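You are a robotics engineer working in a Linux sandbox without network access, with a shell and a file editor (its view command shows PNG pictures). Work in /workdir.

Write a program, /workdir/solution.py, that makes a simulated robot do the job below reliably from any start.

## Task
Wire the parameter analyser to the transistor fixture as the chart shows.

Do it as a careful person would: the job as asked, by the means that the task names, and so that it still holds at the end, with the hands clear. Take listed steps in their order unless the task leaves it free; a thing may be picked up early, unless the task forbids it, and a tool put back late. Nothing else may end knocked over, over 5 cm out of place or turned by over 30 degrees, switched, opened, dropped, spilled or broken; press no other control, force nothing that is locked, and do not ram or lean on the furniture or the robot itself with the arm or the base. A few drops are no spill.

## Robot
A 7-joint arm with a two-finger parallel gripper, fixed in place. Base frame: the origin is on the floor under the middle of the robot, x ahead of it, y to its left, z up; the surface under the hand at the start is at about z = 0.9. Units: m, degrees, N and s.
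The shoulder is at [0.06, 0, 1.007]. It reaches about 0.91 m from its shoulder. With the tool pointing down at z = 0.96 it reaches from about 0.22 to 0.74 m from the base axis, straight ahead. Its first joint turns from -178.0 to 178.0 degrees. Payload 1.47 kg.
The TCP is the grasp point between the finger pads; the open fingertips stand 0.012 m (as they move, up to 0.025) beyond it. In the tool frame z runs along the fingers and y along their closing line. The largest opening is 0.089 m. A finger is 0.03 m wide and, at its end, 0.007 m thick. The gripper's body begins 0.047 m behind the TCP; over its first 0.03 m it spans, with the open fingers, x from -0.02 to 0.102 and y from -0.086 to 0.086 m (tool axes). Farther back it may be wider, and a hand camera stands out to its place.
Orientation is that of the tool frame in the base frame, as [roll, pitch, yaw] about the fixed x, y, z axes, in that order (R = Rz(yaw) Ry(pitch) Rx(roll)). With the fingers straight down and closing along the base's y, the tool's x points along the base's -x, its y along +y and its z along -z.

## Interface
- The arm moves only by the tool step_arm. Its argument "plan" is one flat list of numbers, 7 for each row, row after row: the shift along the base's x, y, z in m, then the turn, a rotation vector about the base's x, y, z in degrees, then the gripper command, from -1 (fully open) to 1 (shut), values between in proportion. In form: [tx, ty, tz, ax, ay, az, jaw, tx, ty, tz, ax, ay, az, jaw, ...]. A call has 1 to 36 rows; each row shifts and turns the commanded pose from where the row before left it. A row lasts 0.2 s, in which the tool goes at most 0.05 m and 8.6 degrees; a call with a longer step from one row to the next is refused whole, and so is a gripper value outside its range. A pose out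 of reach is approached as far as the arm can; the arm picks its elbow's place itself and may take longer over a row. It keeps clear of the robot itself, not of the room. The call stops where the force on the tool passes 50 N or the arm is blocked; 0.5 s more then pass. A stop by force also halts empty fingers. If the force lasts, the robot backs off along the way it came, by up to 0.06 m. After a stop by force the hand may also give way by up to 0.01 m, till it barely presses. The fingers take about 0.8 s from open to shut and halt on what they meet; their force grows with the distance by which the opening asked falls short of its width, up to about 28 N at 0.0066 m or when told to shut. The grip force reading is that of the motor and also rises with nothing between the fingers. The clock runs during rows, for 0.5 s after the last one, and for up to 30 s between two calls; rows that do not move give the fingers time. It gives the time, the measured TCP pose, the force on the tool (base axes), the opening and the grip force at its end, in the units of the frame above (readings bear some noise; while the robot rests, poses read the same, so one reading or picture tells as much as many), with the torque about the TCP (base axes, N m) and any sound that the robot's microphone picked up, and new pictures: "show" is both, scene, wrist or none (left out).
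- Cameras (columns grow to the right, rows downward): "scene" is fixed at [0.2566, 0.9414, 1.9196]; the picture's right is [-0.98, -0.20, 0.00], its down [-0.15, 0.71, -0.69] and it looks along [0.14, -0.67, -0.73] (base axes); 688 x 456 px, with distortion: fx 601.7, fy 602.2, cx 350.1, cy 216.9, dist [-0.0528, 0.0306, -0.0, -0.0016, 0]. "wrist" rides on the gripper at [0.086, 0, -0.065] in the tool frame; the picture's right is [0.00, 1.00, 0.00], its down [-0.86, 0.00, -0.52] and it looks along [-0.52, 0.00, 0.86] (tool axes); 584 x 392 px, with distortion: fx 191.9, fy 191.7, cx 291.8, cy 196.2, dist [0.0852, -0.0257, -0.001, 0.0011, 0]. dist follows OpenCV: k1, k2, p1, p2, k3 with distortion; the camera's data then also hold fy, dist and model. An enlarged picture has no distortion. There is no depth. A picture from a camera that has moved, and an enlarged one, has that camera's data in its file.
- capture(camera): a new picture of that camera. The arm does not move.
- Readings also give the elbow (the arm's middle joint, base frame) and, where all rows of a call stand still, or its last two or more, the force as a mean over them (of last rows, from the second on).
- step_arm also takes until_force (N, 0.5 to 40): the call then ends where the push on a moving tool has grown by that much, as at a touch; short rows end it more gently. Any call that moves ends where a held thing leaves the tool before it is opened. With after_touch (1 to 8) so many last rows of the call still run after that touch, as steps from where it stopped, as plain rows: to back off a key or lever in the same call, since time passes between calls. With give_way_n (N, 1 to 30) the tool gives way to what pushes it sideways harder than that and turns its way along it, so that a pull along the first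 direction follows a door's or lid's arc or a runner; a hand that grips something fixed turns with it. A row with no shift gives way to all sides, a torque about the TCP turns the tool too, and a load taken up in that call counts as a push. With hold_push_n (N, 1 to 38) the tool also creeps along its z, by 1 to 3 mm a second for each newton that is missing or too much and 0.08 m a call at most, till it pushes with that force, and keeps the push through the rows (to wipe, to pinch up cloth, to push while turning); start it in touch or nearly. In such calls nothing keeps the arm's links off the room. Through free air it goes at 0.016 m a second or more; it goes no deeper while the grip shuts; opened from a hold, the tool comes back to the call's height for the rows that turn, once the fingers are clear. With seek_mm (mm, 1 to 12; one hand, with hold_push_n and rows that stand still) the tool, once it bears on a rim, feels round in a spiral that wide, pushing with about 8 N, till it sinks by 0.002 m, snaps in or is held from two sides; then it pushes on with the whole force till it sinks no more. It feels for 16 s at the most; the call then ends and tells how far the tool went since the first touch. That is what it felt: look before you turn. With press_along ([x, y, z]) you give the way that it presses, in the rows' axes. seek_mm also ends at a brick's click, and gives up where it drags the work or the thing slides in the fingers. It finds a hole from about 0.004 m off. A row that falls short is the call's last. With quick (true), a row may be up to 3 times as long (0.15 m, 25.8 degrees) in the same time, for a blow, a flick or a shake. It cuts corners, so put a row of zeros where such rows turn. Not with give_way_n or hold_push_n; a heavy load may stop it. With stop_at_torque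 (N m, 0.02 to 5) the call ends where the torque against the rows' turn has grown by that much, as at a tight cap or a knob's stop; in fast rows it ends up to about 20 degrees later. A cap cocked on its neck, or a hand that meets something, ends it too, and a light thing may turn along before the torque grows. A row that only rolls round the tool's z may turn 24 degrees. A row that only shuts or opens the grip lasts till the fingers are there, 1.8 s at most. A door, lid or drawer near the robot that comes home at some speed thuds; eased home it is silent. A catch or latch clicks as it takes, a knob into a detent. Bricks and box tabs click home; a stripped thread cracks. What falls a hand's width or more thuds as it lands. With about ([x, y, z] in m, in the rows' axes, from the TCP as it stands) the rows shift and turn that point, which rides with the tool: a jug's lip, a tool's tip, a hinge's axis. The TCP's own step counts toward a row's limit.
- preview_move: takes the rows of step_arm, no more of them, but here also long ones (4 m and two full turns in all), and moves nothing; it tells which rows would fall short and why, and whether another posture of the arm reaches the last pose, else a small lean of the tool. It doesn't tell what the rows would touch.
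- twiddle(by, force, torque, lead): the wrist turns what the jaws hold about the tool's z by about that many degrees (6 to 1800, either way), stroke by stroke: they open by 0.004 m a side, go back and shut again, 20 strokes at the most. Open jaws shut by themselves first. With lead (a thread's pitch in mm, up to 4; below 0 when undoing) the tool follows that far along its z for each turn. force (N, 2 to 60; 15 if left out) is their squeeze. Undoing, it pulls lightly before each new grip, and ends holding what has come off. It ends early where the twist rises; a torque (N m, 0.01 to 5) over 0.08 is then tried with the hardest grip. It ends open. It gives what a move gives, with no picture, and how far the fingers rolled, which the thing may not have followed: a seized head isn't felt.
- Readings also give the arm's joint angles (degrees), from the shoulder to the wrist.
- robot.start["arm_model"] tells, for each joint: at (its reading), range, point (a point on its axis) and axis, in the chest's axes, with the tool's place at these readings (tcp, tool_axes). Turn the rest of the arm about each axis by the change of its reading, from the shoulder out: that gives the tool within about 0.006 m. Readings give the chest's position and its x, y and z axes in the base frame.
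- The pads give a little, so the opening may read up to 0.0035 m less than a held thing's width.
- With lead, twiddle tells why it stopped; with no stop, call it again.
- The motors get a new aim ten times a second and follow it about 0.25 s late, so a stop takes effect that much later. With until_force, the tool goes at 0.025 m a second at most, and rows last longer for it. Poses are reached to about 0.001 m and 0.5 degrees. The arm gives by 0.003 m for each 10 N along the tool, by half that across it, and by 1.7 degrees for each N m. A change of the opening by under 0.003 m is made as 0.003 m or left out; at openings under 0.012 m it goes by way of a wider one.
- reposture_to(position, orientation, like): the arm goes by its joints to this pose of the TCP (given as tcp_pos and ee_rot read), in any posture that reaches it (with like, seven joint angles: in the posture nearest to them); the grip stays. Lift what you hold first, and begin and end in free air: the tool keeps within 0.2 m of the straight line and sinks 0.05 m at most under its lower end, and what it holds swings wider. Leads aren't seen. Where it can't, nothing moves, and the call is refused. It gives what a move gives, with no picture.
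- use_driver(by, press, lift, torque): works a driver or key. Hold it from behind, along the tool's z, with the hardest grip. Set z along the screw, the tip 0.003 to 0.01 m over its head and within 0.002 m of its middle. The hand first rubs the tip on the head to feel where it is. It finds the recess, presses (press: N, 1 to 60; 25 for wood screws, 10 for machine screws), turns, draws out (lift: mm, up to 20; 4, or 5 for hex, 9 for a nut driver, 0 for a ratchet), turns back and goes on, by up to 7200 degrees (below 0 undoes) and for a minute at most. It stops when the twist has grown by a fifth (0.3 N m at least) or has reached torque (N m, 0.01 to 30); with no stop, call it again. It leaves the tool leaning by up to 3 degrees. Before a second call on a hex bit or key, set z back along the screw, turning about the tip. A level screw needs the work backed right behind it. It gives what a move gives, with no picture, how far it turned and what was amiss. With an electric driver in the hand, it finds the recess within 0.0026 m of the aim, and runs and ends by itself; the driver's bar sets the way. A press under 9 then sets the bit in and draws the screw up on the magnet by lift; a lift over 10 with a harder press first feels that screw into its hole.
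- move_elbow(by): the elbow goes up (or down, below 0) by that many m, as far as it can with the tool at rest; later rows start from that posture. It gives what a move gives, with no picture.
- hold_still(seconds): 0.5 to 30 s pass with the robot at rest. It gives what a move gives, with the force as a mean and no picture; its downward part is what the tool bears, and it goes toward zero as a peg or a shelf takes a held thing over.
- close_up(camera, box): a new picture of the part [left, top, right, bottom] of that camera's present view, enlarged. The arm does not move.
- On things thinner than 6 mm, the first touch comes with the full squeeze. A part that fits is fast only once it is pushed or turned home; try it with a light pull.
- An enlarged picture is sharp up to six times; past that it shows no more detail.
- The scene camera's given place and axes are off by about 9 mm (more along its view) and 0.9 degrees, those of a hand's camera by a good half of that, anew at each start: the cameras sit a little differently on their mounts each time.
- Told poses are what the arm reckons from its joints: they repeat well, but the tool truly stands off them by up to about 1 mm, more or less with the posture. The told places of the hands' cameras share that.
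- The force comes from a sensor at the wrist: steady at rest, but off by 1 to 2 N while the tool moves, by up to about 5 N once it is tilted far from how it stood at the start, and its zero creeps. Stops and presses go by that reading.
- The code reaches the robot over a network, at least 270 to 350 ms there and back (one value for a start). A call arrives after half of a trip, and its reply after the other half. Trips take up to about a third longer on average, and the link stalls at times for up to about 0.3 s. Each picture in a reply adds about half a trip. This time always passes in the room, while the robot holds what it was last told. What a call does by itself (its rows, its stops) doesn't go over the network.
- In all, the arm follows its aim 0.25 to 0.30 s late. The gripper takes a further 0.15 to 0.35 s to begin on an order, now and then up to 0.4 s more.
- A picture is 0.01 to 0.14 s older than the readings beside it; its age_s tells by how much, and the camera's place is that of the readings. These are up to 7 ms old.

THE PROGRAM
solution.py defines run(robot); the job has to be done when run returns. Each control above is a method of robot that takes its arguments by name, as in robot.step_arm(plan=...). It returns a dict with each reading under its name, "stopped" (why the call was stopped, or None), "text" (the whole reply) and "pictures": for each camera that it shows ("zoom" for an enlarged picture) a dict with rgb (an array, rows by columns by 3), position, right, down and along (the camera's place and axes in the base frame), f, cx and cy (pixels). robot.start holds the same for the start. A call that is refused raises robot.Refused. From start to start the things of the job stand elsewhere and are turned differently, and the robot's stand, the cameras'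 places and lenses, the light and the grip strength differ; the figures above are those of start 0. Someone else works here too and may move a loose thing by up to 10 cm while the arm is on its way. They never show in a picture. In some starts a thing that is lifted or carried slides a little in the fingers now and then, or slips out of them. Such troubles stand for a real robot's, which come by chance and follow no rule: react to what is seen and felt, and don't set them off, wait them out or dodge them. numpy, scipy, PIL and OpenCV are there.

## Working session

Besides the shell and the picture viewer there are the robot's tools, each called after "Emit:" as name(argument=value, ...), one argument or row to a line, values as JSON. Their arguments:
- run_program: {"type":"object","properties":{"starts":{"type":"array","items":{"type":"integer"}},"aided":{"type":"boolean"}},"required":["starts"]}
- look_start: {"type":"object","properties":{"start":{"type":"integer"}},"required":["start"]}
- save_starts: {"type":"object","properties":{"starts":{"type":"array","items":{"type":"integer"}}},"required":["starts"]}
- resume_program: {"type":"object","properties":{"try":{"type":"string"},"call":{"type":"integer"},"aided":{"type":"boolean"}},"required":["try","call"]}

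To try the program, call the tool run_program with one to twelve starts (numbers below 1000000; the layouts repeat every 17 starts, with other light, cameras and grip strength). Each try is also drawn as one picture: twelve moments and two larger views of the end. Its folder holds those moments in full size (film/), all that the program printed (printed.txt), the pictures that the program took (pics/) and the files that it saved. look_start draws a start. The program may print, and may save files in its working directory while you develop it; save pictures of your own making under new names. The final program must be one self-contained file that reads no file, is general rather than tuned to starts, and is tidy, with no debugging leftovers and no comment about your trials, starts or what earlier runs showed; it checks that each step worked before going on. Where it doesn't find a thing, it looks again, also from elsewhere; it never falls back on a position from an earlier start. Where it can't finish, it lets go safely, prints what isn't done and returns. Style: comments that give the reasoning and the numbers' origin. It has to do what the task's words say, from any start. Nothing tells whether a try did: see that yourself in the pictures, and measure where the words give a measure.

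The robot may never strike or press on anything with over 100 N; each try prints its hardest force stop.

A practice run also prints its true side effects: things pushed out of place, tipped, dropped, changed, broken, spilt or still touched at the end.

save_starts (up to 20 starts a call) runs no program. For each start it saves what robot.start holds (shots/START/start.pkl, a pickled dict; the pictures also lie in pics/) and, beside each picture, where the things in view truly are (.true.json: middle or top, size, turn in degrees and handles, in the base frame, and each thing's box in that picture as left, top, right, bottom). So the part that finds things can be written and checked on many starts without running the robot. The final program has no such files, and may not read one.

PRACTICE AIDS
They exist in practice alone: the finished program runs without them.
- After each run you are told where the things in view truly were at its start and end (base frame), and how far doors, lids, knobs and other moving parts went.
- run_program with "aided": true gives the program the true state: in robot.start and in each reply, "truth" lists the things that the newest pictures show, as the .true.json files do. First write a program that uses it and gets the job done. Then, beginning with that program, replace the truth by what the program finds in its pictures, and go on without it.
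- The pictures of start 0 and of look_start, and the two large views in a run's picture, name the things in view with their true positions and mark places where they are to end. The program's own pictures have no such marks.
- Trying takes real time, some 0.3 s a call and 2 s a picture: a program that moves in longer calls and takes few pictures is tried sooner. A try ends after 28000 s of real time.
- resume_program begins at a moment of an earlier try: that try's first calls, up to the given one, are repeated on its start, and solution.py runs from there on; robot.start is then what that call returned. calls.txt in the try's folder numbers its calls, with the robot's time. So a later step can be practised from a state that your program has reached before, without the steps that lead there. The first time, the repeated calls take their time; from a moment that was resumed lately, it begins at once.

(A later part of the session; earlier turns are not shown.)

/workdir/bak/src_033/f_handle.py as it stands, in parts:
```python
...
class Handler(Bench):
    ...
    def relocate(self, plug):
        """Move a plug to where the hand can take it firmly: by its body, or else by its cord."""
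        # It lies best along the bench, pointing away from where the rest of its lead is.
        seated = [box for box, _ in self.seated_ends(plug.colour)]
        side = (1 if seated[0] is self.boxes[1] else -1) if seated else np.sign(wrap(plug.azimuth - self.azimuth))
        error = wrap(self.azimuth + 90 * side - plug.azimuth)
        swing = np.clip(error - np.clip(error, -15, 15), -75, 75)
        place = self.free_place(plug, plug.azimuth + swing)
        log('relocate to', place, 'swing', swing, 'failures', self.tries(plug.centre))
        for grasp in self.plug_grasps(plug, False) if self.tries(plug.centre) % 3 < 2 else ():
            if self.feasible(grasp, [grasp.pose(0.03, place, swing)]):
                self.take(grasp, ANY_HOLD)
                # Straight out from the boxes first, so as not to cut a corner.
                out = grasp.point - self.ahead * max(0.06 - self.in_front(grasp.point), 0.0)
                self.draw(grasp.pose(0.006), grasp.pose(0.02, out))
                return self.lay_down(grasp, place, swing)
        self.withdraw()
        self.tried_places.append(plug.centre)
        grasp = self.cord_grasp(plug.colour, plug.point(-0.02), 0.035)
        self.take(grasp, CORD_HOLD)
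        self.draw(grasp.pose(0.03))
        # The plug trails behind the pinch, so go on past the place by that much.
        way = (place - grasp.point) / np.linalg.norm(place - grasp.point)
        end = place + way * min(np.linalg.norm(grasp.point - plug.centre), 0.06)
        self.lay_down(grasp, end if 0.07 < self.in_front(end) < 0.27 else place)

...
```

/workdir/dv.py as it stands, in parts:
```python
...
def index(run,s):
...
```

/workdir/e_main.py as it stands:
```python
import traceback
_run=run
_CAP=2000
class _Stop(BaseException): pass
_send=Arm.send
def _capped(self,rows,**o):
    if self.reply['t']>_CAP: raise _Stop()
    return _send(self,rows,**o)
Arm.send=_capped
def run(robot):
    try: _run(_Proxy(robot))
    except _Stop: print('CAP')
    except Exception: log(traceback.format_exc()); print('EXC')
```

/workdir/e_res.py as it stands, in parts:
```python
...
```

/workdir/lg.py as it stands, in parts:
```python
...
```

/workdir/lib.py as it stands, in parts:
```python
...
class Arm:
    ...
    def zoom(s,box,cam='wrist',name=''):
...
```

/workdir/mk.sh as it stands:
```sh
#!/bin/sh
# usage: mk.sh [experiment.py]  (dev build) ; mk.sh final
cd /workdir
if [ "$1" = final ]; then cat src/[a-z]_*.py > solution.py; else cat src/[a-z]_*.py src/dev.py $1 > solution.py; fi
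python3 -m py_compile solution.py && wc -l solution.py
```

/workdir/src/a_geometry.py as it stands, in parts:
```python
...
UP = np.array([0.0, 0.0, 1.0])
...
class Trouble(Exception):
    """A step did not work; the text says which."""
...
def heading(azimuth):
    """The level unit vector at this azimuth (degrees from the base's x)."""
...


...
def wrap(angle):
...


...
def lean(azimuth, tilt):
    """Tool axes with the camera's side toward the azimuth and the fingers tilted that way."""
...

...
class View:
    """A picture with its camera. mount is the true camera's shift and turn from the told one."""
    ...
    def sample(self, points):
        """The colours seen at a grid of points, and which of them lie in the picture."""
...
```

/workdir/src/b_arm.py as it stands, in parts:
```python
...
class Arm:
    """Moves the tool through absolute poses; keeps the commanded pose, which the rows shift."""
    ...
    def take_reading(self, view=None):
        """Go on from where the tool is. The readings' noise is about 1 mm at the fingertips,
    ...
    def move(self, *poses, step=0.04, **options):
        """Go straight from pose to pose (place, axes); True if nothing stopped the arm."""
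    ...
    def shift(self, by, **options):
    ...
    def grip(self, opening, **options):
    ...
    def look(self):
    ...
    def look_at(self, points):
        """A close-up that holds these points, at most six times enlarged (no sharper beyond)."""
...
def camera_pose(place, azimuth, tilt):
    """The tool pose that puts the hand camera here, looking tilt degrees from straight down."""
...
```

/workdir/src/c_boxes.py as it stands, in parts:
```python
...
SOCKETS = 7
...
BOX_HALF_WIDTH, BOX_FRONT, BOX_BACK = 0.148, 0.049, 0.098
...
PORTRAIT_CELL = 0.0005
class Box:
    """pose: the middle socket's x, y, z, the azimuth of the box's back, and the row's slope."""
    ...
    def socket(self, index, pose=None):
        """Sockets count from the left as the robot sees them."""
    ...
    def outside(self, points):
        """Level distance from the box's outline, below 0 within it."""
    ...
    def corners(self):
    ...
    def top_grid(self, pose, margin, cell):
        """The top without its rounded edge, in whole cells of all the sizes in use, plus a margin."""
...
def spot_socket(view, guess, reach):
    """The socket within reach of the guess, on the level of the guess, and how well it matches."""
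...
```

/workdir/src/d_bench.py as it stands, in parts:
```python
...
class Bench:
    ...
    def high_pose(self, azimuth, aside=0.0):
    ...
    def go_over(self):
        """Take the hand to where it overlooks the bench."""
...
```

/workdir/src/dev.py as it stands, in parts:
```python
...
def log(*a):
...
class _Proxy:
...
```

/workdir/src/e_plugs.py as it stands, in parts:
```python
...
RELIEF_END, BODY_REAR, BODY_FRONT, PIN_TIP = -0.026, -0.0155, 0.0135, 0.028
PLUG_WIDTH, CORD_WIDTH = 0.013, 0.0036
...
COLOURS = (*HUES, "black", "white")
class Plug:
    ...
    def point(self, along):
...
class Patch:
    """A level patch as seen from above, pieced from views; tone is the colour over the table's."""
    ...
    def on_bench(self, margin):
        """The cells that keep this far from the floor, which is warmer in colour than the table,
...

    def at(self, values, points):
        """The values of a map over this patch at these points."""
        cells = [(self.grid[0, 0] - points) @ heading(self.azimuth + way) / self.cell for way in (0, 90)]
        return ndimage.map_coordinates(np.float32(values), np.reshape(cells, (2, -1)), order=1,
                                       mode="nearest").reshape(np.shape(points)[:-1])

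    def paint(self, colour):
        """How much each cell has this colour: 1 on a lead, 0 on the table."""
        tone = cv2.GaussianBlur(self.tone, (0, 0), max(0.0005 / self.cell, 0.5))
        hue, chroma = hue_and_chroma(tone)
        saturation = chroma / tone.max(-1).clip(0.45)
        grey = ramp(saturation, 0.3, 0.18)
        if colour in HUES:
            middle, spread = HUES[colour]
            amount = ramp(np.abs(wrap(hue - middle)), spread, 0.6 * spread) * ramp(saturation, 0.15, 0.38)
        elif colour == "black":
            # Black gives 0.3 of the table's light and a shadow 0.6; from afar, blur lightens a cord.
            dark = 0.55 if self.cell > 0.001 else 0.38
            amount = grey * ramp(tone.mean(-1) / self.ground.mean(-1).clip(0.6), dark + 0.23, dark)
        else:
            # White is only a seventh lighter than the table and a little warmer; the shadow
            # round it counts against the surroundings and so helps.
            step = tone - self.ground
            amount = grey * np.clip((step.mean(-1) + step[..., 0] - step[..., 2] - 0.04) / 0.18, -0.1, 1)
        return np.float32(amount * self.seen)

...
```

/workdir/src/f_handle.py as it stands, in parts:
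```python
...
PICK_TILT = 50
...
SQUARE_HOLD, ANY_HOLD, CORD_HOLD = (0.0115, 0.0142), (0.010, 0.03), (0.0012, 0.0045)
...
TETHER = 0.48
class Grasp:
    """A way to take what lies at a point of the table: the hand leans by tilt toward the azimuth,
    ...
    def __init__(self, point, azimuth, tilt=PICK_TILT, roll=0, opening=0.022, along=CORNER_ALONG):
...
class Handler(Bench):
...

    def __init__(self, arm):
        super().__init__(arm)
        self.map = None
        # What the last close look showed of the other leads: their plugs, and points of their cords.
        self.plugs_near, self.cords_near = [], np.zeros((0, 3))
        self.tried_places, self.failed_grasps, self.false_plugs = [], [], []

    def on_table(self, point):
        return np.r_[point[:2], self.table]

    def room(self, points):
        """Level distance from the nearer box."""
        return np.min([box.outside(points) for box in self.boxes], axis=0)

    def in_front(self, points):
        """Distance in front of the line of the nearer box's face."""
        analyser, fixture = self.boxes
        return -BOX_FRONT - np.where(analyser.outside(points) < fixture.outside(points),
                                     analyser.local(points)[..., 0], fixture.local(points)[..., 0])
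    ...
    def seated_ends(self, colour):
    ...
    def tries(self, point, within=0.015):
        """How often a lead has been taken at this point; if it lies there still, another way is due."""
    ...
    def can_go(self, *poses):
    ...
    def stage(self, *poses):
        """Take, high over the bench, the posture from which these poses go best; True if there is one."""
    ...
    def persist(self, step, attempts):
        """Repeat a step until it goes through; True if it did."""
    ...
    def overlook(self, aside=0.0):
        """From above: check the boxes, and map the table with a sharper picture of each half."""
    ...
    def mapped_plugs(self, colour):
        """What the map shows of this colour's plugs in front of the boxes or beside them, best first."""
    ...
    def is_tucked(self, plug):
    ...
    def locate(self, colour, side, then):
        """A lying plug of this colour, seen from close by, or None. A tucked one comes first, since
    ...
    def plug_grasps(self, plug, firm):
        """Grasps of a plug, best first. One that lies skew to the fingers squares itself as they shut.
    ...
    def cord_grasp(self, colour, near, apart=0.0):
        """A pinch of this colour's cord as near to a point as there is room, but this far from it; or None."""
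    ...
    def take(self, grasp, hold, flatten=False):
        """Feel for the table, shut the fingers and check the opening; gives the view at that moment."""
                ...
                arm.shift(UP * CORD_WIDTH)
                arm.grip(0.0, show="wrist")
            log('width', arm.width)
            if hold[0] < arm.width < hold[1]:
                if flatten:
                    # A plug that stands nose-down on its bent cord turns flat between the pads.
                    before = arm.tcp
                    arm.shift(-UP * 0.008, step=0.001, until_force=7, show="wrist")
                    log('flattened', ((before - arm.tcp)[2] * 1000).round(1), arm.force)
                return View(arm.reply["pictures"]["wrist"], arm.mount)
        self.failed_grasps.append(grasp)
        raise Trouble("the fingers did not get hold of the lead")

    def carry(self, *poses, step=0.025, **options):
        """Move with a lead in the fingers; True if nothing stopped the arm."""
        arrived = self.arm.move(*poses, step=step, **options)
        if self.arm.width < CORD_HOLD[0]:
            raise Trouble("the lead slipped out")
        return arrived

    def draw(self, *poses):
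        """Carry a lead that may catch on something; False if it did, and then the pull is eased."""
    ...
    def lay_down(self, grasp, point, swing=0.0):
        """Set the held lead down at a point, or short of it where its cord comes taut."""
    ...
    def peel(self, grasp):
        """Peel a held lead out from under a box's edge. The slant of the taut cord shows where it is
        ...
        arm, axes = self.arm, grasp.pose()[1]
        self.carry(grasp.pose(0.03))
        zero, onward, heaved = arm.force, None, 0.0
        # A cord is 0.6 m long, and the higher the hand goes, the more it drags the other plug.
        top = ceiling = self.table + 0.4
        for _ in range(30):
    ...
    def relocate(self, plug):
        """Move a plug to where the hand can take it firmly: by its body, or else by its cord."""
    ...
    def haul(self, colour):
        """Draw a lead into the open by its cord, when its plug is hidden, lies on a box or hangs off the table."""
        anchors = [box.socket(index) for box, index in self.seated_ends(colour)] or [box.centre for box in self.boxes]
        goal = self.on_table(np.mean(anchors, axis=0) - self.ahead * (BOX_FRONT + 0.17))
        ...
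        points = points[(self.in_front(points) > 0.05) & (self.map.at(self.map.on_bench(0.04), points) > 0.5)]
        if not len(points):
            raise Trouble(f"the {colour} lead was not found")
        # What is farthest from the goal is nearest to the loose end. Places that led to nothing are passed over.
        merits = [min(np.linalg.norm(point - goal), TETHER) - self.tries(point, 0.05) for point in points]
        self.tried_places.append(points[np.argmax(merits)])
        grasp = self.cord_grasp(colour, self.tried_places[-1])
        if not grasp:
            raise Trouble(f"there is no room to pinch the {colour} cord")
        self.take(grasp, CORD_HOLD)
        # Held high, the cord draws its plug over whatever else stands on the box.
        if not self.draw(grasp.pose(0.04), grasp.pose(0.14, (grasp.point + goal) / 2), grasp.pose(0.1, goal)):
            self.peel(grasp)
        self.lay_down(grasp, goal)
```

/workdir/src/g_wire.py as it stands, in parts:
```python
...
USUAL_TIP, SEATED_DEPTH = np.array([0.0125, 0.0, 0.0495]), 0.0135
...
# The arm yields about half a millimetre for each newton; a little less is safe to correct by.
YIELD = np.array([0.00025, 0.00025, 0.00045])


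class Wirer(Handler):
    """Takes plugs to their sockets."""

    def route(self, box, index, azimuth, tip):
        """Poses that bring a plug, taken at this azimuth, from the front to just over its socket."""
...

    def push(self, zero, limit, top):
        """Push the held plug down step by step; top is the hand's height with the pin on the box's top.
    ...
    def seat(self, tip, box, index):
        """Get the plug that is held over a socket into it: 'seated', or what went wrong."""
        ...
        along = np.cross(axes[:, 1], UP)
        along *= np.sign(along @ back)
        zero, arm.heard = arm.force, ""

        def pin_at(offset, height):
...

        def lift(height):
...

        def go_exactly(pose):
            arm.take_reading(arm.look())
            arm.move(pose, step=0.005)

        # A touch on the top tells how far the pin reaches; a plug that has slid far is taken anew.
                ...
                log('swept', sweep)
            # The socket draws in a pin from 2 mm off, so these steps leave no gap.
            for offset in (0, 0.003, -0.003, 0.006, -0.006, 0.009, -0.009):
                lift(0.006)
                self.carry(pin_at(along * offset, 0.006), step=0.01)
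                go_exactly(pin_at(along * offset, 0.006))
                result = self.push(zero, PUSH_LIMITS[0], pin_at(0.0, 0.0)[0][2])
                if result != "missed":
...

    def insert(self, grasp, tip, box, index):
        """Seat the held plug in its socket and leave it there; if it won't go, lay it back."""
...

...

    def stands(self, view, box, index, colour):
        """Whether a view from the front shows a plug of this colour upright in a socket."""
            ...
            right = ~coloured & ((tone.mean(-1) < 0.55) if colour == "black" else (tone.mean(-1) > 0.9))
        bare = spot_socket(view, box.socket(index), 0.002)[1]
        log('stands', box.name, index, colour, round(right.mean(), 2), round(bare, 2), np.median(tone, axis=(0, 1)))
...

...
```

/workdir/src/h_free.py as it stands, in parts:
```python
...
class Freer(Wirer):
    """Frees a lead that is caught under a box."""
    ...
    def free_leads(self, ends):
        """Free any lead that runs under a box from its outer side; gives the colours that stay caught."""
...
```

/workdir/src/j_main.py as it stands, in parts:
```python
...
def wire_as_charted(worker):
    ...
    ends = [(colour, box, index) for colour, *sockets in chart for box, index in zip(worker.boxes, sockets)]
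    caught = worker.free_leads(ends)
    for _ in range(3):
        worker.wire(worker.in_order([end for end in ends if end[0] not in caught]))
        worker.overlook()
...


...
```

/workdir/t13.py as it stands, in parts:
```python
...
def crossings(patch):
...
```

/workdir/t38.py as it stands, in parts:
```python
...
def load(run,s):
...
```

```bash
cd /workdir && python3 - <<'EOF'
def sub(f,a,b):
    t=open(f).read(); assert t.count(a)==1,(f,a,t.count(a)); open(f,'w').write(t.replace(a,b))
def between(f,a,b,new):
    t=open(f).read(); i=t.index(a); j=t.index(b,i) if b else len(t); open(f,'w').write(t[:i]+new+t[j:])
E='src/e_plugs.py'
between(E,'    def at(self, values, points):','    def paint(','''    def cells(self, points):
        """The rows and the columns of these points."""
        return np.array([(self.grid[0, 0] - points) @ heading(self.azimuth + way) / self.cell for way in (0, 90)])

    def at(self, values, points):
        """The values of a map over this patch at these points."""
        return ndimage.map_coordinates(np.float32(values), self.cells(points).reshape(2, -1), order=1,
                                       mode="nearest").reshape(np.shape(points)[:-1])

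''')
t=open(E).read().rstrip('\n')+'''


def trace_cord(patch, colour, ends):
    """The row in which a cord passes each column of a patch, and nan beyond its two ends.
    It is the path between the ends that gathers the most paint, so it bridges crossings."""
    paint = patch.paint(colour)
    (row, first), (last_row, last) = sorted(np.rint(patch.cells(np.array(ends)).T).astype(int), key=lambda cell: cell[1])
    total, steps = -np.abs(np.arange(len(paint)) - row), []
    for column in range(first + 1, last + 1):
        options = np.array([np.roll(total, step) - 0.05 * step * step for step in range(-2, 3)])
        steps.append(options.argmax(0) - 2)
        total = options.max(0) + paint[:, column]
    rows = np.full(paint.shape[1], np.nan)
    rows[last] = last_row
    for column in range(last, first, -1):
        rows[column - 1] = (rows[column] - steps.pop()[int(rows[column])]) % len(paint)
    return rows


def cords_on_top(patch, ends):
    """For each colour, the colours that lie across it: a crossing has the upper cord's colour."""
    rows = {colour: trace_cord(patch, colour, pair) for colour, pair in ends.items() if len(pair) == 2}

    def tone(colours, where):
        return np.median([patch.tone[np.int32(rows[colour][where]), where] for colour in colours], axis=(0, 1))

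    on_top = {colour: [] for colour in ends}
    for pair in combinations(rows, 2):
        gap = rows[pair[0]] - rows[pair[1]]
        if (gap < -1).any() and (gap > 1).any() and (np.abs(gap) <= 1).any():
            crossing = tone(pair, np.abs(gap) <= 1)
            upper, lower = sorted(pair, key=lambda colour: np.linalg.norm(tone([colour], rows[colour] >= 0) - crossing))
            on_top[lower].append(upper)
    return on_top


'''
open(E,'w').write(t)

G='src/g_wire.py'
between(G,'    def route(self','    def push(','''    def __init__(self, arm):
        super().__init__(arm)
        # Leads that have been held upright for long; their cords keep the bend.
        self.bent = set()

    def routes(self, grasp, box, index, tip=USUAL_TIP):
        """Poses that bring a plug from its grasp to just over a socket: the short way round, then the long."""
        swing = wrap(self.azimuth - grasp.azimuth)
        for way in (-np.sign(swing), np.sign(swing)):
            # Twenty degrees off square keep the last joint off its stop.
            axes = lean(box.azimuth + 160 * way, PICK_TILT - 90)
            over = box.socket(index) - axes @ tip
            front = over + UP * 0.07 - heading(box.azimuth) * 0.12
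            turning = [grasp.pose(0.12, self.on_table(front - 0.05 * self.ahead), swing + way * angle)
                       for angle in (0, 90) if way * swing > 0]
            yield [grasp.pose(0.04), *turning, (front, axes), (over + UP * 0.07, axes), (over + UP * 0.014, axes)]

''')
sub(G,'''        along *= np.sign(along @ back)
''','''        along *= np.sign(along @ back)
        aside = np.cross(UP, along)
''')
sub(G,'''        def go_exactly(pose):
            arm.take_reading(arm.look())
''','''        def go_exactly(pose):
            self.carry(pose, step=0.01)
            arm.take_reading(arm.look())
''')
sub(G,'''            # The socket draws in a pin from 2 mm off, so these steps leave no gap.
            for offset in (0, 0.003, -0.003, 0.006, -0.006, 0.009, -0.009):
                lift(0.006)
                self.carry(pin_at(along * offset, 0.006), step=0.01)
                go_exactly(pin_at(along * offset, 0.006))
''','''            for ahead, left in PROBES:
                lift(0.006)
                go_exactly(pin_at((ahead * along + left * aside) / 1000, 0.006))
''')
sub(G,'''YIELD = np.array([0.00025, 0.00025, 0.00045])
''','''YIELD = np.array([0.00025, 0.00025, 0.00045])
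# Where to try for the hole (mm along the hand and aside). It draws in a pin from 2 mm off.
PROBES = ((0.5, 0), (3.5, 0), (-2.5, 0), (1.5, 2.2), (1.5, -2.2), (6.5, 0), (-5.5, 0), (9.5, 0), (-8.5, 0))
''')
between(G,'    def insert(self','    def stands(','''    def way_in(self, pose):
        """The poses by which the open hand comes to a plug that stands in a socket."""
        place, axes = pose
        return [(place - axes[:, 2] * 0.11 + UP * 0.09, axes), (place - axes[:, 2] * 0.05, axes)]

    def insert(self, grasp, route, tip, box, index):
        """Seat the held plug in its socket and leave it there; if it won't go, lay it back."""
        arm, passed, result = self.arm, [], None
        for pose in route:
            if not self.draw(pose):
                result = "its lead is caught"
            elif arm.width > SQUARE_HOLD[1]:
                result = "it is skew in the fingers"
            if result:
                break
            passed.append(pose)
        else:
            result = self.seat(tip, box, index)
            if result == "seated":
                arm.grip(0.024)
                arm.move(*self.way_in((arm.place, route[-1][1]))[::-1])
                return
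            self.carry((np.r_[arm.place[:2], route[-2][0][2]], route[-2][1]), step=0.01)
        for pose in passed[:len(route) - 1][::-1]:
            self.draw(pose)
        if result == "its lead is caught":
            self.peel(grasp)
        self.lay_down(grasp, grasp.point)
        raise Trouble(f"the plug did not go into the {box.name}: {result}")

    def unplug(self, box, index):
        """Pull a plug out again and draw its lead across the bench, away from where the other plug was lost."""
        arm, (analyser, fixture) = self.arm, self.boxes
        side = 1 if fixture.outside(self.lost_at) < analyser.outside(self.lost_at) else -1
        grasp = Grasp(self.on_table((analyser if side > 0 else fixture).point(-0.27, side * 0.19)), self.azimuth + 90 * side)
        for _, *route in self.routes(grasp, box, index):
            seated = (route[-1][0] - UP * (0.014 + SEATED_DEPTH), route[-1][1])
            if self.stage(*self.way_in(seated), seated, *route[::-1], grasp.pose(0.3), grasp.pose()):
                break
        else:
            raise Trouble(f"the plug in the {box.name} is out of reach")
        arm.opening = 0.024
        if arm.move(*self.way_in(seated)) and arm.move(seated, step=0.005, until_force=6):
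            arm.grip(0.0)
        if not ANY_HOLD[0] < arm.width < SQUARE_HOLD[1]:
            raise Trouble(f"the plug in the {box.name} was not gripped")
        self.bent.add(box.plugged.pop(index))
        self.carry(route[-1], step=0.003)
        log('unplugged', arm.heard, arm.force)
        for pose in (*route[-2::-1], grasp.pose(0.3)):
            self.draw(pose)
        self.lay_down(grasp, grasp.point)

    def connect(self, colour, box, index):
        """One attempt to get one of this lead's plugs into a socket, or at least nearer to that."""
        def foreseen(plug):
            grasp = next(self.plug_grasps(plug, True))
            return [grasp.pose(), *next(self.routes(grasp, box, index))]

        plug = self.locate(colour, 1 if box is self.boxes[0] else -1, foreseen)
        if not plug:
            if not self.haul(colour):
                if not self.seated_ends(colour):
                    raise Trouble(f"the {colour} lead was not found")
                self.unplug(*self.seated_ends(colour)[0])
            return
        ready = not (self.is_tucked(plug) or self.tries(plug.centre) % 4)
        grasps = list(filter(self.promising, self.plug_grasps(plug, True))) if ready else []
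        for way, grasp in product((0, 1), grasps):
            if self.can_go(grasp.pose(0.07), grasp.pose(), *list(self.routes(grasp, box, index))[way]):
                break
        else:
            return self.relocate(plug)
        view = self.take(grasp, SQUARE_HOLD, colour in self.bent)
        tip = grasp.point + PIN_TIP * heading(grasp.azimuth) + UP * PLUG_WIDTH / 2
        tip = (tip - view.tcp) @ view.tool_axes * [1, 0, 1]
        log('tip', tip * 1000, 'way', way)
        self.bent.add(colour)
        self.insert(grasp, list(self.routes(grasp, box, index, tip))[way], tip, box, index)
        self.bent.remove(colour)
        box.plugged[index] = colour

    def wire(self, ends):
        """Make these connections (colour, box, socket) lead by lead; one that keeps resisting is left open."""
        for colour in dict.fromkeys(end[0] for end in ends):
            for attempt in range(14):
                still_open = [end for end in ends if end[0] == colour and end[2] not in end[1].plugged]
                if still_open:
                    end = still_open[attempt // 7 % len(still_open)]
                    log('=====', colour, end[1].name, end[2])
                    self.persist(lambda: self.connect(*end), 1)

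    def lying_plugs(self):
        """From a new map: the places of each colour's plugs on the bench."""
        self.overlook()
        bench = self.map.on_bench(0.0)
        return {colour: [plug.centre for plug in self.mapped_plugs(colour) if self.map.at(bench, plug.centre) > 0.5][:2]
                for colour in COLOURS}

    def layering(self):
        """For each lead, those that lie on top of it."""
        plugs = self.lying_plugs()
        # From nearer to the robot the fingers hide no cord. Eight close-ups show the crossings sharply.
        place, axes = self.high_pose(self.azimuth)
        self.arm.move((place - 0.12 * self.ahead, axes))
        middle = self.on_table(np.mean([box.point(-BOX_FRONT, 0.0) for box in self.boxes], axis=0))
        views = [self.arm.look_at([middle - self.ahead * (front + a) + self.left * (left + b) for a in (0, 0.19) for b in (0, 0.26)])
                 for front in (0.0, 0.18) for left in (-0.5, -0.25, 0.0, 0.25)]
        on_top = cords_on_top(Patch(views, self.map.grid, self.hidden), plugs)
        log('on top', {k: v for k, v in on_top.items() if v}, 'unseen', [k for k, v in plugs.items() if len(v) < 2])
        return on_top

    def in_order(self, ends, on_top):
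        """The connections lead by lead. Leads go from the boxes outward, so that no loose one gets
        buried; but each waits for those on top of it, which it would carry onto the boxes."""
        plugs = {colour: np.array(places or [np.zeros(3)]) for colour, places in self.lying_plugs().items()}
        order, met = [], set()

        def queue(colour):
            if colour not in met:
                met.add(colour)
                for upper in on_top[colour]:
                    queue(upper)
                order.append(colour)

        for colour in sorted(COLOURS, key=lambda colour: (not self.seated_ends(colour), self.in_front(plugs[colour]).mean())):
            queue(colour)
        log('order', order)
        # Of a lead's two ends, that one goes first which drags the other plug the least.
        return sorted(ends, key=lambda end: (order.index(end[0]), np.linalg.norm(plugs[end[0]] - end[1].socket(end[2]), axis=1).max()))

''')
between(G,'        bare = spot_socket(view, box.socket(index), 0.002)[1]',None,'''        log('stands', box.name, index, colour, round(right.mean(), 2), np.median(tone, axis=(0, 1)))
        return right.mean() > 0.4

    def inspect(self, box):
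        """The sockets that have lost their plug; cords may hide one, so look from three sides."""
        doubtful, empty = dict(box.plugged), []
        self.go_over()
        for aside in (0.0, 0.1, -0.1):
            if doubtful:
                self.arm.move(camera_pose(box.point(-0.22, aside) + UP * 0.24, box.azimuth, 28))
                view = self.arm.look_at(np.vstack([box.corners(), self.on_table(box.point(-BOX_FRONT - 0.05, 0.0))]))
                # The socket counts first, since a box's bare top can pass for a white or a blue plug.
                empty += [index for index in doubtful if spot_socket(view, box.socket(index), 0.002)[1] > 0.85]
                log('bare', [round(spot_socket(view, box.socket(index), 0.002)[1], 2) for index in doubtful])
                doubtful = {index: colour for index, colour in doubtful.items()
                            if index not in empty and not self.stands(view, box, index, colour)}
        return empty


''')
F='src/f_handle.py'
sub(F,'''        self.tried_places, self.failed_grasps, self.false_plugs = [], [], []
''','''        self.tried_places, self.failed_grasps, self.false_plugs = [], [], []
        self.lost_at = arm.tcp
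''')
sub(F,'''            raise Trouble("the lead slipped out")''','''            self.lost_at = self.arm.tcp
            raise Trouble("the lead slipped out")''')
sub(F,'''        """Draw a lead into the open by its cord, when its plug is hidden, lies on a box or hangs off the table."""''',
'''        """Draw a lead into the open by its cord, when its plug is hidden, lies on a box or hangs off
        the table; False if no place is left at which to try that."""''')
between(F,'''        if not len(points):
            raise Trouble(f"the {colour} lead was not found")''',None,'''        # What is farthest from the goal is nearest to the loose end. Places that led to nothing are passed over.
        points = [point for point in points if not self.tries(point, 0.05)]
        if not points:
            return False
        self.tried_places.append(max(points, key=lambda point: min(np.linalg.norm(point - goal), TETHER)))
        grasp = self.cord_grasp(colour, self.tried_places[-1])
        if not grasp:
            return False
        self.take(grasp, CORD_HOLD)
        # Held high, the cord draws its plug over whatever else stands on the box.
        if not self.draw(grasp.pose(0.04), grasp.pose(0.14, (grasp.point + goal) / 2), grasp.pose(0.1, goal)):
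            self.peel(grasp)
        self.lay_down(grasp, goal)
        return True


''')
J='src/j_main.py'
sub(J,'''    caught = worker.free_leads(ends)
''','''    on_top = worker.layering()
    caught = worker.free_leads(ends)
''')
sub(J,"worker.wire(worker.in_order([end for end in ends if end[0] not in caught]))","worker.wire(worker.in_order([end for end in ends if end[0] not in caught], on_top))")
EOF
grep -h "^stands" runs/03[34]_start*/log.txt | awk '{print $5, $6}' | sort -k2 -n | tail -5; grep -h "^stands" runs/03[234]_start*/log.txt | awk '$6>0.7' | head; ./mk.sh e_main.py
```

```text
1.0 0.74
1.0 0.74
0.91 0.75
0.98 0.75
0.98 0.75
stands analyser 6 white 0.63 0.97 [1.2597 1.2481 1.2344]
stands analyser 5 black 0.38 0.96 [1.2326 1.2256 1.2031]
stands analyser 4 yellow 0.0 0.97 [1.186  1.188  1.2031]
stands analyser 3 green 0.0 0.96 [1.124  1.1241 1.1289]
stands analyser 2 blue 0.0 0.96 [1.1744 1.1692 1.1562]
stands analyser 1 orange 0.0 0.96 [1.186  1.1805 1.1562]
stands analyser 0 red 0.0 0.97 [1.1938 1.1955 1.1719]
stands analyser 6 white 0.81 0.97 [1.3051 1.2927 1.2712]
stands analyser 5 black 0.23 0.97 [1.2712 1.252  1.2373]
stands analyser 4 yellow 0.0 0.97 [1.2712 1.2439 1.2203]
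1920 solution.py
```

```bash
cd /workdir && python3 - <<'EOF'
def sub(f,a,b):
    t=open(f).read(); assert t.count(a)==1,(f,a,t.count(a)); open(f,'w').write(t.replace(a,b))
def between(f,a,b,new):
    t=open(f).read(); i=t.index(a); j=t.index(b,i) if b else len(t); open(f,'w').write(t[:i]+new+t[j:])
G='src/g_wire.py'; F='src/f_handle.py'
between(G,'    def stands(',None,'''    def inspect(self, box):
        """The sockets that have lost their plug; cords may hide one, so look from three sides."""
        empty = set()
        self.go_over()
        for aside in (0.0, 0.1, -0.1):
            self.arm.move(camera_pose(box.point(-0.22, aside) + UP * 0.24, box.azimuth, 28))
            view = self.arm.look_at(box.corners())
            # A bare socket matches by over 0.9, and one with a plug in it by under 0.8.
            empty |= {index for index in box.plugged if spot_socket(view, box.socket(index), 0.002)[1] > 0.85}
            log('stands', box.name, [round(spot_socket(view, box.socket(index), 0.002)[1], 2) for index in range(SOCKETS)])
        return empty


''')
sub(G,'''        for way in (-np.sign(swing), np.sign(swing)):''','''        for way in (1, -1) if swing < 0 else (-1, 1):''')
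sub(F,'''                    log('flattened', ((before - arm.tcp)[2] * 1000).round(1), arm.force)
                return View(arm.reply["pictures"]["wrist"], arm.mount)
''','''                    log('flattened', ((before - arm.tcp)[2] * 1000).round(1), arm.force)
                view = View(arm.reply["pictures"]["wrist"], arm.mount)
                if flatten:
                    arm.shift(UP * 0.004)
                return view
''')
sub(F,'''        self.carry(grasp.pose(0.03))
        zero, onward''','''        self.draw(grasp.pose(0.03))
        zero, onward''')
open('e_res.py','w').write('''import re,ast,glob,json,pickle,traceback,os
from PIL import Image
def restore(robot):
    "rebuild the worker at the resumed moment, from the log of the try whose call matches"
    key=f"{robot.start['t']} {robot.start['tcp_pos']}"
    for d in sorted(glob.glob('/workdir/runs/03[4-9]_start*')+glob.glob('/workdir/runs/0[4-9]?_start*')):
        if os.path.exists(d+'/log.txt') and key in open(d+'/log.txt').read() and 'RESUMED' not in open(d+'/log.txt').read(): break
    else: raise Exception('no match '+key)
    t=open(d+'/log.txt').read(); t=t[:t.index(key)]
    log('RESUMED',d,key)
    st=pickle.load(open('/workdir/shots/0/start.pkl','rb'))
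    p=_Proxy(robot); p.start=dict(robot.start); p.start.setdefault('arm_model',st['arm_model'])
    p.start['pictures']=dict(wrist=robot.capture(camera='wrist')['pictures']['wrist'])
    w=Freer(Arm(p)); w.arm.mount=np.array(ast.literal_eval(re.search(r'mount (\\[.*\\])',t).group(1)))
    m=re.search(r'boxes (\\[\\[.*\\]\\]) table (\\S+) az (\\S+)',t); b=ast.literal_eval(m.group(1)); w.table=float(m.group(2)); w.azimuth=float(m.group(3))
    w.boxes=[Box('analyser',.07,b[0]),Box('fixture',.055,b[1])]
    fs=sorted(glob.glob(d+'/pics/*zoom.png'),key=lambda f:int(os.path.basename(f).split('_')[0]))
    for box,f in zip(w.boxes,(fs[0],fs[3])):
        pic={k:(np.array(v) if isinstance(v,list) else v) for k,v in json.load(open(f[:-4]+'.json')).items()}; pic['rgb']=np.array(Image.open(f).convert('RGB'))
        box.portrait=View(pic,w.arm.mount).sample(box.top_grid(box.pose,0.0,PORTRAIT_CELL))[0]
    by={x.name:x for x in w.boxes}; cur=None
    for l in t.split('\\n'):
        s=l.split()
        if l.startswith('measured'): by[s[1]].pose=np.array([float(v) for v in re.search(r'\\[(.*)\\]',l).group(1).split()])
        if l.startswith('=====') and s[1]!='slide': cur=s[1:]
        if l.startswith('push seated'): by[cur[1]].plugged[int(cur[2])]=cur[0]
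    log('mount',w.arm.mount.tolist()); log('boxes',[x.pose.tolist() for x in w.boxes],'table',w.table,'az',w.azimuth); log([x.plugged for x in w.boxes])
    a,f=w.boxes
    ends=[e for c,i,j in (('red',0,2),('orange',1,0),('blue',2,3),('green',3,1),('yellow',4,5),('black',5,6),('white',6,4)) for e in ((c,a,i),(c,f,j))]
    return w,ends
class _Stop(BaseException): pass
_send=Arm.send; _CAP=[1e9]
def _capped(self,rows,**o):
    if self.reply['t']>_CAP[0]: raise _Stop()
    return _send(self,rows,**o)
Arm.send=_capped
def run(robot):
    try:
        w,ends=restore(robot); _CAP[0]=robot.start['t']+_SPAN; experiment(w,ends)
    except _Stop: print('CAP')
    except Exception: log(traceback.format_exc()); print('EXC')
''')
open('e_x.py','w').write(open('e_res.py').read()+'''_SPAN=330
def experiment(w,ends):
    w.wire([e for e in ends if e[0]=='yellow']); w.overlook(); log('rough')
''')
EOF
./mk.sh e_x.py; for x in "61 226" "65 539" "62 188" "51 254"; do set -- $x; grep -E "^   \. ($(($2-1))|$2|$(($2+1))) " runs/034_start$1/log.txt | cut -c1-80; grep -E "^ *($2) " runs/034_start$1/calls.txt | cut -c1-80; done
```

```text
1935 solution.py
   . 225 step 389.6 [0.603, 0.1767, 1.0009] F [-0.1, 0.3, -0.4] w 0.0239 q [3, 2
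   . 226 step 391.6 [0.5342, 0.2002, 1.1706] F [0.2, -0.3, -0.6] w 0.0239 q [8, 
   . 227 repo 395.0 [0.3797, 0.0041, 1.2604] F [-0.4, 0.2, -0.6] w 0.0239 q [0, 
226 391.6 s step_arm
   . 538 step 959.3 [0.4849, 0.2734, 0.9313] F [-1.7, -0.2, 0.4] w 0.0289 q [12,
   . 539 step 961.4 [0.4843, 0.2733, 1.1405] F [-0.9, -0.1, 0.2] w 0.0289 q [10,
   . 540 repo 964.5 [0.3796, -0.0022, 1.2601] F [-1.1, 0.6, 0.2] w 0.0289 q [0, 
539 961.4 s step_arm
   . 187 step 355.6 [0.6522, 0.2264, 1.0048] F [0.2, -1.0, 0.6] w 0.0242 q [13, 
   . 188 step 357.7 [0.5835, 0.2494, 1.1753] F [0.0, -1.5, 0.5] w 0.0242 q [16, 
   . 189 repo 361.0 [0.3797, 0.0043, 1.2598] F [-0.3, -0.7, 0.6] w 0.0242 q [0, 
188 357.7 s step_arm
   . 253 step 459.3 [0.6045, 0.1754, 1.0038] F [0.5, 0.1, 0.3] w 0.024 q [128, -
   . 254 step 461.3 [0.5367, 0.1973, 1.1752] F [0.5, 0.0, -0.1] w 0.024 q [100, 
   . 255 repo 464.4 [0.3799, -0.0012, 1.26] F [0.2, 0.1, 0.2] w 0.024 q [0, -45,
254 461.3 s step_arm
```

Emit:
resume_program(
  try="034_start61",
  call=226,
)

```text
start 61: the program ran to its end; ended at 392 s after 0 calls; force stops 0; side effects: none; picture: runs/035_start61/film.png
truly, at the start (base frame, m): red lead middle [0.317, 0.044, 0.903]; red plug middle [0.28, 0.374, 0.906], turned 6.0 degrees; red plug middle [0.351, -0.286, 0.906], turned -176.0 degrees; orange lead middle [0.434, -0.098, 0.902]; orange plug middle [0.441, 0.234, 0.906], turned -1.0 degrees; orange plug middle [0.425, -0.43, 0.906], turned 179.0 degrees; blue lead middle [0.331, -0.005, 0.902]; blue plug middle [0.342, 0.315, 0.906], turned 4.0 degrees; blue plug middle [0.307, -0.322, 0.906], turned -172.0 degrees; green lead middle [0.408, 0.008, 0.903]; green plug middle [0.406, 0.339, 0.906], turned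 2.0 degrees; green plug middle [0.373, -0.322, 0.907], turned 168.0 degrees; yellow lead middle [0.597, -0.082, 0.902]; yellow plug middle [0.541, 0.245, 0.906], turned 10.0 degrees; yellow plug middle [0.656, -0.409, 0.907], turned -170.0 degrees; black lead middle [0.384, -0.097, 0.902]
truly, at the end (base frame, m): red lead middle [0.506, 0.082, 0.926]; red plug middle [0.415, 0.253, 0.91], turned 99.0 degrees; orange lead middle [0.434, -0.098, 0.902]; orange plug middle [0.441, 0.234, 0.906], turned -1.0 degrees; blue lead middle [0.556, -0.011, 0.95]; blue plug middle [0.625, 0.168, 0.985], turned 70.0 degrees; blue plug middle [0.63, -0.196, 0.969], turned 128.0 degrees; green lead middle [0.408, 0.008, 0.903]; green plug middle [0.406, 0.339, 0.906], turned 2.0 degrees; yellow lead middle [0.549, -0.069, 0.902]; yellow plug middle [0.541, 0.245, 0.906], turned 10.0 degrees; yellow plug middle [0.579, -0.377, 0.906], turned -163.0 degrees; black lead middle [0.387, -0.097, 0.902]; black plug middle [0.388, 0.234, 0.906], turned 7.0 degrees; white lead middle [0.47, 0.035, 0.902]; white plug middle [0.47, 0.367, 0.906], turned 0.0 degrees
EXC
```

Emit:
resume_program(
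  try="034_start62",
  call=188,
)

```text
start 62: the program ran to its end; ended at 358 s after 0 calls; force stops 0; side effects: none; picture: runs/036_start62/film.png
truly, at the start (base frame, m): red lead middle [0.374, 0.103, 0.902]; red plug middle [0.386, 0.435, 0.906], turned -2.0 degrees; red plug middle [0.363, -0.229, 0.906], turned 178.0 degrees; orange lead middle [0.499, -0.031, 0.902]; orange plug middle [0.494, 0.298, 0.906], turned -7.0 degrees; orange plug middle [0.503, -0.363, 0.906], turned -179.0 degrees; blue lead middle [0.332, 0.026, 0.902]; blue plug middle [0.329, 0.358, 0.906], turned 0.0 degrees; blue plug middle [0.332, -0.306, 0.906], turned -180.0 degrees; green lead middle [0.489, 0.059, 0.904]; green plug middle [0.477, 0.387, 0.906], turned 0.0 degrees; green plug middle [0.477, -0.269, 0.906], turned 180.0 degrees; yellow lead middle [0.631, -0.056, 0.902]; yellow plug middle [0.597, 0.274, 0.906], turned 6.0 degrees; yellow plug middle [0.668, -0.386, 0.906], turned -174.0 degrees; black lead middle [0.481, 0.111, 0.904]
truly, at the end (base frame, m): red lead middle [0.374, 0.103, 0.902]; red plug middle [0.386, 0.435, 0.906], turned -2.0 degrees; red plug middle [0.363, -0.229, 0.906], turned 178.0 degrees; orange lead middle [0.499, -0.031, 0.902]; orange plug middle [0.494, 0.298, 0.906], turned -7.0 degrees; orange plug middle [0.503, -0.363, 0.906], turned -179.0 degrees; blue lead middle [0.624, 0.023, 0.965]; blue plug middle [0.675, 0.218, 0.984], turned 70.0 degrees; blue plug middle [0.679, -0.144, 0.968], turned 118.0 degrees; green lead middle [0.488, 0.059, 0.904]; green plug middle [0.477, 0.387, 0.906], turned -1.0 degrees; green plug middle [0.477, -0.269, 0.906], turned 180.0 degrees; yellow lead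 middle [0.599, -0.049, 0.902]; yellow plug middle [0.597, 0.274, 0.906], turned 6.0 degrees; yellow plug middle [0.626, -0.371, 0.906], turned -163.0 degrees; black lead middle [0.481, 0.111, 0.904]
EXC
```

```bash
cd /workdir; tail -12 runs/035_start61/log.txt
```

```text
Traceback (most recent call last):
  File "solution.py", line 1930, in run
    w,ends=restore(robot); _CAP[0]=robot.start['t']+_SPAN; experiment(w,ends)
           ~~~~~~~^^^^^^^
  File "solution.py", line 1899, in restore
    else: raise Exception('no match '+key)
          ^^^^^^^^^^^^^^^^^^^^^^^^^^^^^^^^
Exception: no match 391.6 [0.5344, 0.2005, 1.1708]
```

```bash
cd /workdir && python3 - <<'EOF'
t=open('e_res.py').read()
i=t.index('    key=f"'); j=t.index("    t=open(d+'/log.txt').read(); t=t[:")
t=t[:i]+'''    key=None
    for d in sorted(glob.glob('/workdir/runs/03[4-9]_start*')+glob.glob('/workdir/runs/0[4-9]?_start*')):
        t=open(d+'/log.txt').read() if os.path.exists(d+'/log.txt') else 'RESUMED'
        if 'RESUMED' in t: continue
        for m in re.finditer(r'\\w{4} ([\\d.]+) (\\[[^\\]]*\\]) F',t):
            if abs(float(m.group(1))-robot.start['t'])<0.25 and np.linalg.norm(np.array(ast.literal_eval(m.group(2)))-robot.start['tcp_pos'])<0.003: key=m.group(0)
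        if key: break
    else: raise Exception('no match')
'''+t[j:]
open('e_res.py','w').write(t)
open('e_x.py','w').write(t+'''_SPAN=330
def experiment(w,ends):
    w.wire([e for e in ends if e[0]=='yellow']); w.overlook(); log('rough')
''')
EOF
./mk.sh e_x.py
```

```text
1939 solution.py
```

Emit:
resume_program(
  try="034_start61",
  call=226,
)

```text
start 61: the program ran to its end; ended at 722 s after 158 calls; force stops 0; side effects: iv yellow lead b is still touched; picture: runs/037_start61/film.png
truly, at the start (base frame, m): red lead middle [0.317, 0.044, 0.903]; red plug middle [0.28, 0.374, 0.906], turned 6.0 degrees; red plug middle [0.351, -0.286, 0.906], turned -176.0 degrees; orange lead middle [0.434, -0.098, 0.902]; orange plug middle [0.441, 0.234, 0.906], turned -1.0 degrees; orange plug middle [0.425, -0.43, 0.906], turned 179.0 degrees; blue lead middle [0.331, -0.005, 0.902]; blue plug middle [0.342, 0.315, 0.906], turned 4.0 degrees; blue plug middle [0.307, -0.322, 0.906], turned -172.0 degrees; green lead middle [0.408, 0.008, 0.903]; green plug middle [0.406, 0.339, 0.906], turned 2.0 degrees; green plug middle [0.373, -0.322, 0.907], turned 168.0 degrees; yellow lead middle [0.597, -0.082, 0.902]; yellow plug middle [0.541, 0.245, 0.906], turned 10.0 degrees; yellow plug middle [0.656, -0.409, 0.907], turned -170.0 degrees; black lead middle [0.384, -0.097, 0.902]
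truly, at the end (base frame, m): red lead middle [0.498, 0.097, 0.905]; red plug middle [0.403, 0.263, 0.91], turned 116.0 degrees; red plug middle [0.369, -0.178, 0.907], turned 148.0 degrees; orange lead middle [0.434, -0.098, 0.902]; orange plug middle [0.442, 0.234, 0.906], turned -4.0 degrees; orange plug middle [0.425, -0.43, 0.906], turned 179.0 degrees; blue lead middle [0.554, -0.026, 0.957]; blue plug middle [0.624, 0.169, 0.984], turned 67.0 degrees; blue plug middle [0.63, -0.196, 0.969], turned 130.0 degrees; green lead middle [0.408, 0.008, 0.903]; green plug middle [0.406, 0.339, 0.906], turned 2.0 degrees; green plug middle [0.372, -0.322, 0.907], turned 168.0 degrees; yellow lead middle [0.583, -0.065, 0.955]; yellow plug middle [0.623, 0.093, 0.983], turned 69.0 degrees; yellow plug middle [0.642, -0.272, 0.982], turned 118.0 degrees; black lead middle [0.387, -0.097, 0.902]
CAP
```

```bash
cd /workdir; python3 lg.py 37 61 0 999 rough,others,close | cut -c1-170 | head -70
```

```text
0 RESUMED /workdir/runs/034_start61 step 391.6 [0.534, 0.200, 1.170] F
0 boxes [[0.626, 0.130, 0.971, 0.002, -0.001], [0.631, -0.196, 0.956, 7.803, -0.002]] table 0.900 az 0.615
0 [{2: 'blue'}, {3: 'blue'}]
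0 ===== yellow analyser 4
8 relocate to [0.444 0.312 0.900] swing 0.0 failures 0
8 take [0.541 0.245 0.900] az 279 tilt 50 roll 0 open 0.022 crowding 23.3
10 landed 3.5
12 width 0.012
13 caught [ 0.8 -3. -0.4] [0.524 0.261 0.942]
16 peel pull [ 0.2 -2.5 0.1] pinch [0.526 0.459 0.900] room 0.188 length 0.216 heaved 0.0
17 peel pull [ 0.6 -3.1 0.4] pinch [0.496 0.489 0.900] room 0.226 length 0.257 heaved 0.0
18 peel pull [-0.2 -4. 0.3] pinch [0.561 0.531 0.900] room 0.253 length 0.299 heaved 0.0
19 peel pull [ 0.5 -3.5 0.4] pinch [0.502 0.550 0.900] room 0.282 length 0.326 heaved 0.0
20 peel pull [ 0.5 -4.2 0.6] pinch [0.508 0.574 0.900] room 0.304 length 0.354 heaved 0.0
21 peel pull [ 0.5 -4.4 0. ] pinch [0.508 0.596 0.900] room 0.325 length 0.375 heaved 0.0
22 peel pull [ 0.4 -3.4 0.7] pinch [0.506 0.609 0.900] room 0.339 length 0.4 heaved 0.0
23 peel pull [ 0.4 -2.3 0.8] pinch [0.488 0.584 0.900] room 0.318 length 0.395 heaved 0.0
24 peel pull [ 0.2 -2.5 2.1] pinch [0.540 0.372 0.900] room 0.101 length 0.209 heaved 0.0
25 peel pull [ 0.5 -2.5 1.8] pinch [0.515 0.402 0.900] room 0.138 length 0.242 heaved 0.0
26 peel pull [ 0.5 -2.9 2.1] pinch [0.520 0.405 0.900] room 0.139 length 0.251 heaved 0.0
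27 peel pull [ 0.3 -2.8 2.1] pinch [0.534 0.400 0.900] room 0.129 length 0.25 heaved 0.0
28 peel pull [ 0.1 -3. 2.6] pinch [0.551 0.374 0.900] room 0.1 length 0.234 heaved 0.0
29 peel pull [-0.1 -2.5 2.3] pinch [0.564 0.365 0.900] room 0.088 length 0.232 heaved 0.0
30 peel pull [ 0.3 -2.2 3.5] pinch [0.544 0.294 0.900] room 0.036 length 0.19 heaved 0.0
31 peel pull [ 0.6 -1.7 3.8] pinch [0.533 0.263 0.900] room 0.044 length 0.181 heaved 0.0
33 peel pull [ 0.6 -2.1 3.6] pinch [0.529 0.287 0.900] room 0.049 length 0.192 heaved 0.0
34 peel pull [ 0.3 -2.5 3.2] pinch [0.542 0.32 0.900] room 0.054 length 0.211 heaved 0.0
35 peel pull [ 0. -3.1 3.2] pinch [0.557 0.351 0.900] room 0.076 length 0.233 heaved 0.0
36 peel pull [ 0.3 -3.4 2.6] pinch [0.537 0.412 0.900] room 0.14 length 0.284 heaved 0.0
37 peel pull [ 0.2 -1.6 4.2] pinch [0.549 0.253 0.900] room 0.028 length 0.186 heaved 0.0
39 peel pull [-0.1 2.8 9.1] pinch [0.559 0.142 0.900] room 0.019 length 0.2 heaved 0.0
41 peel pull [-0.7 1. 9.4] pinch [0.554 0.149 0.900] room 0.023 length 0.215 heaved 0.0
43 peel pull [-1.2 1.9 9. ] pinch [0.563 0.132 0.900] room 0.014 length 0.236 heaved 0.0
45 peel pull [ 0.1 -4.2 2.6] pinch [0.531 0.545 0.900] room 0.271 length 0.453 heaved 0.0
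46 peel pull [ 0.4 -3.3 3.6] pinch [0.513 0.378 0.900] room 0.118 length 0.328 heaved 0.0
47 peel pull [ 0.7 -4.6 2.1] pinch [0.460 0.689 0.900] room 0.428 length 0.593 heaved 0.0
48 peel pull [ 0.9 -3.6 3.9] pinch [0.485 0.381 0.900] room 0.138 length 0.34 heaved 0.0
49 peel pull [ 0.7 -4. 2.1] pinch [0.459 0.626 0.900] room 0.367 length 0.542 heaved 0.0
50 peeled [0.541 0.164 1.163] [ 0.2 -3.5 3. ]
51 caught [ 0.7 -2.2 -1.5] [0.49 0.247 1.060]
55 ===== yellow analyser 4
60 measured analyser [ 0.624 0.132 0.971 -0.862 0.000] 0.936
67 relocate to [ 0.517 -0.395 0.900] swing -3.500 failures 0
67 take [ 0.579 -0.377 0.900] az -71 tilt 0 roll 0 open 0.022 crowding 1.1
69 landed 2.0
71 width 0.013
72 caught [-0.3 3.5 -0.7] [ 0.536 -0.387 0.948]
75 peel pull [ 0.4 -2.8 0.8] pinch [ 0.545 -0.111 0.900] room 0.025 length 0.28 heaved 0.0
77 peeled [ 0.516 -0.083 1.240] [0.2 0.4 0.5]
78 caught [-0.3 3.2 -0.5] [ 0.521 -0.384 0.963]
82 ===== yellow analyser 4
94 take [0.481 0.251 0.900] az 99 tilt 50 roll 0 open 0.022 crowding 11.1
96 landed 4.1
98 width 0.013
98 tip [10.540 0. 52.201] way 0
104 touch -0.4
118 push seated 4.3:2(1) 7.2:3(1) 7.8:4(1) 8.6:7(2) 9.2:9(1) 9.9:10(1) 13.9:9(1)
120 ===== yellow fixture 5
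128 take [ 0.521 -0.371 0.900] az -76 tilt 50 roll 0 open 0.022 crowding 0.0
130 landed 0.9
132 width 0.013
132 tip [13.214 0. 50.710] way 0
138 touch -1.6
148 push missed 0.2:4(2) 0.2:5(1) 0.3:10(2)
```

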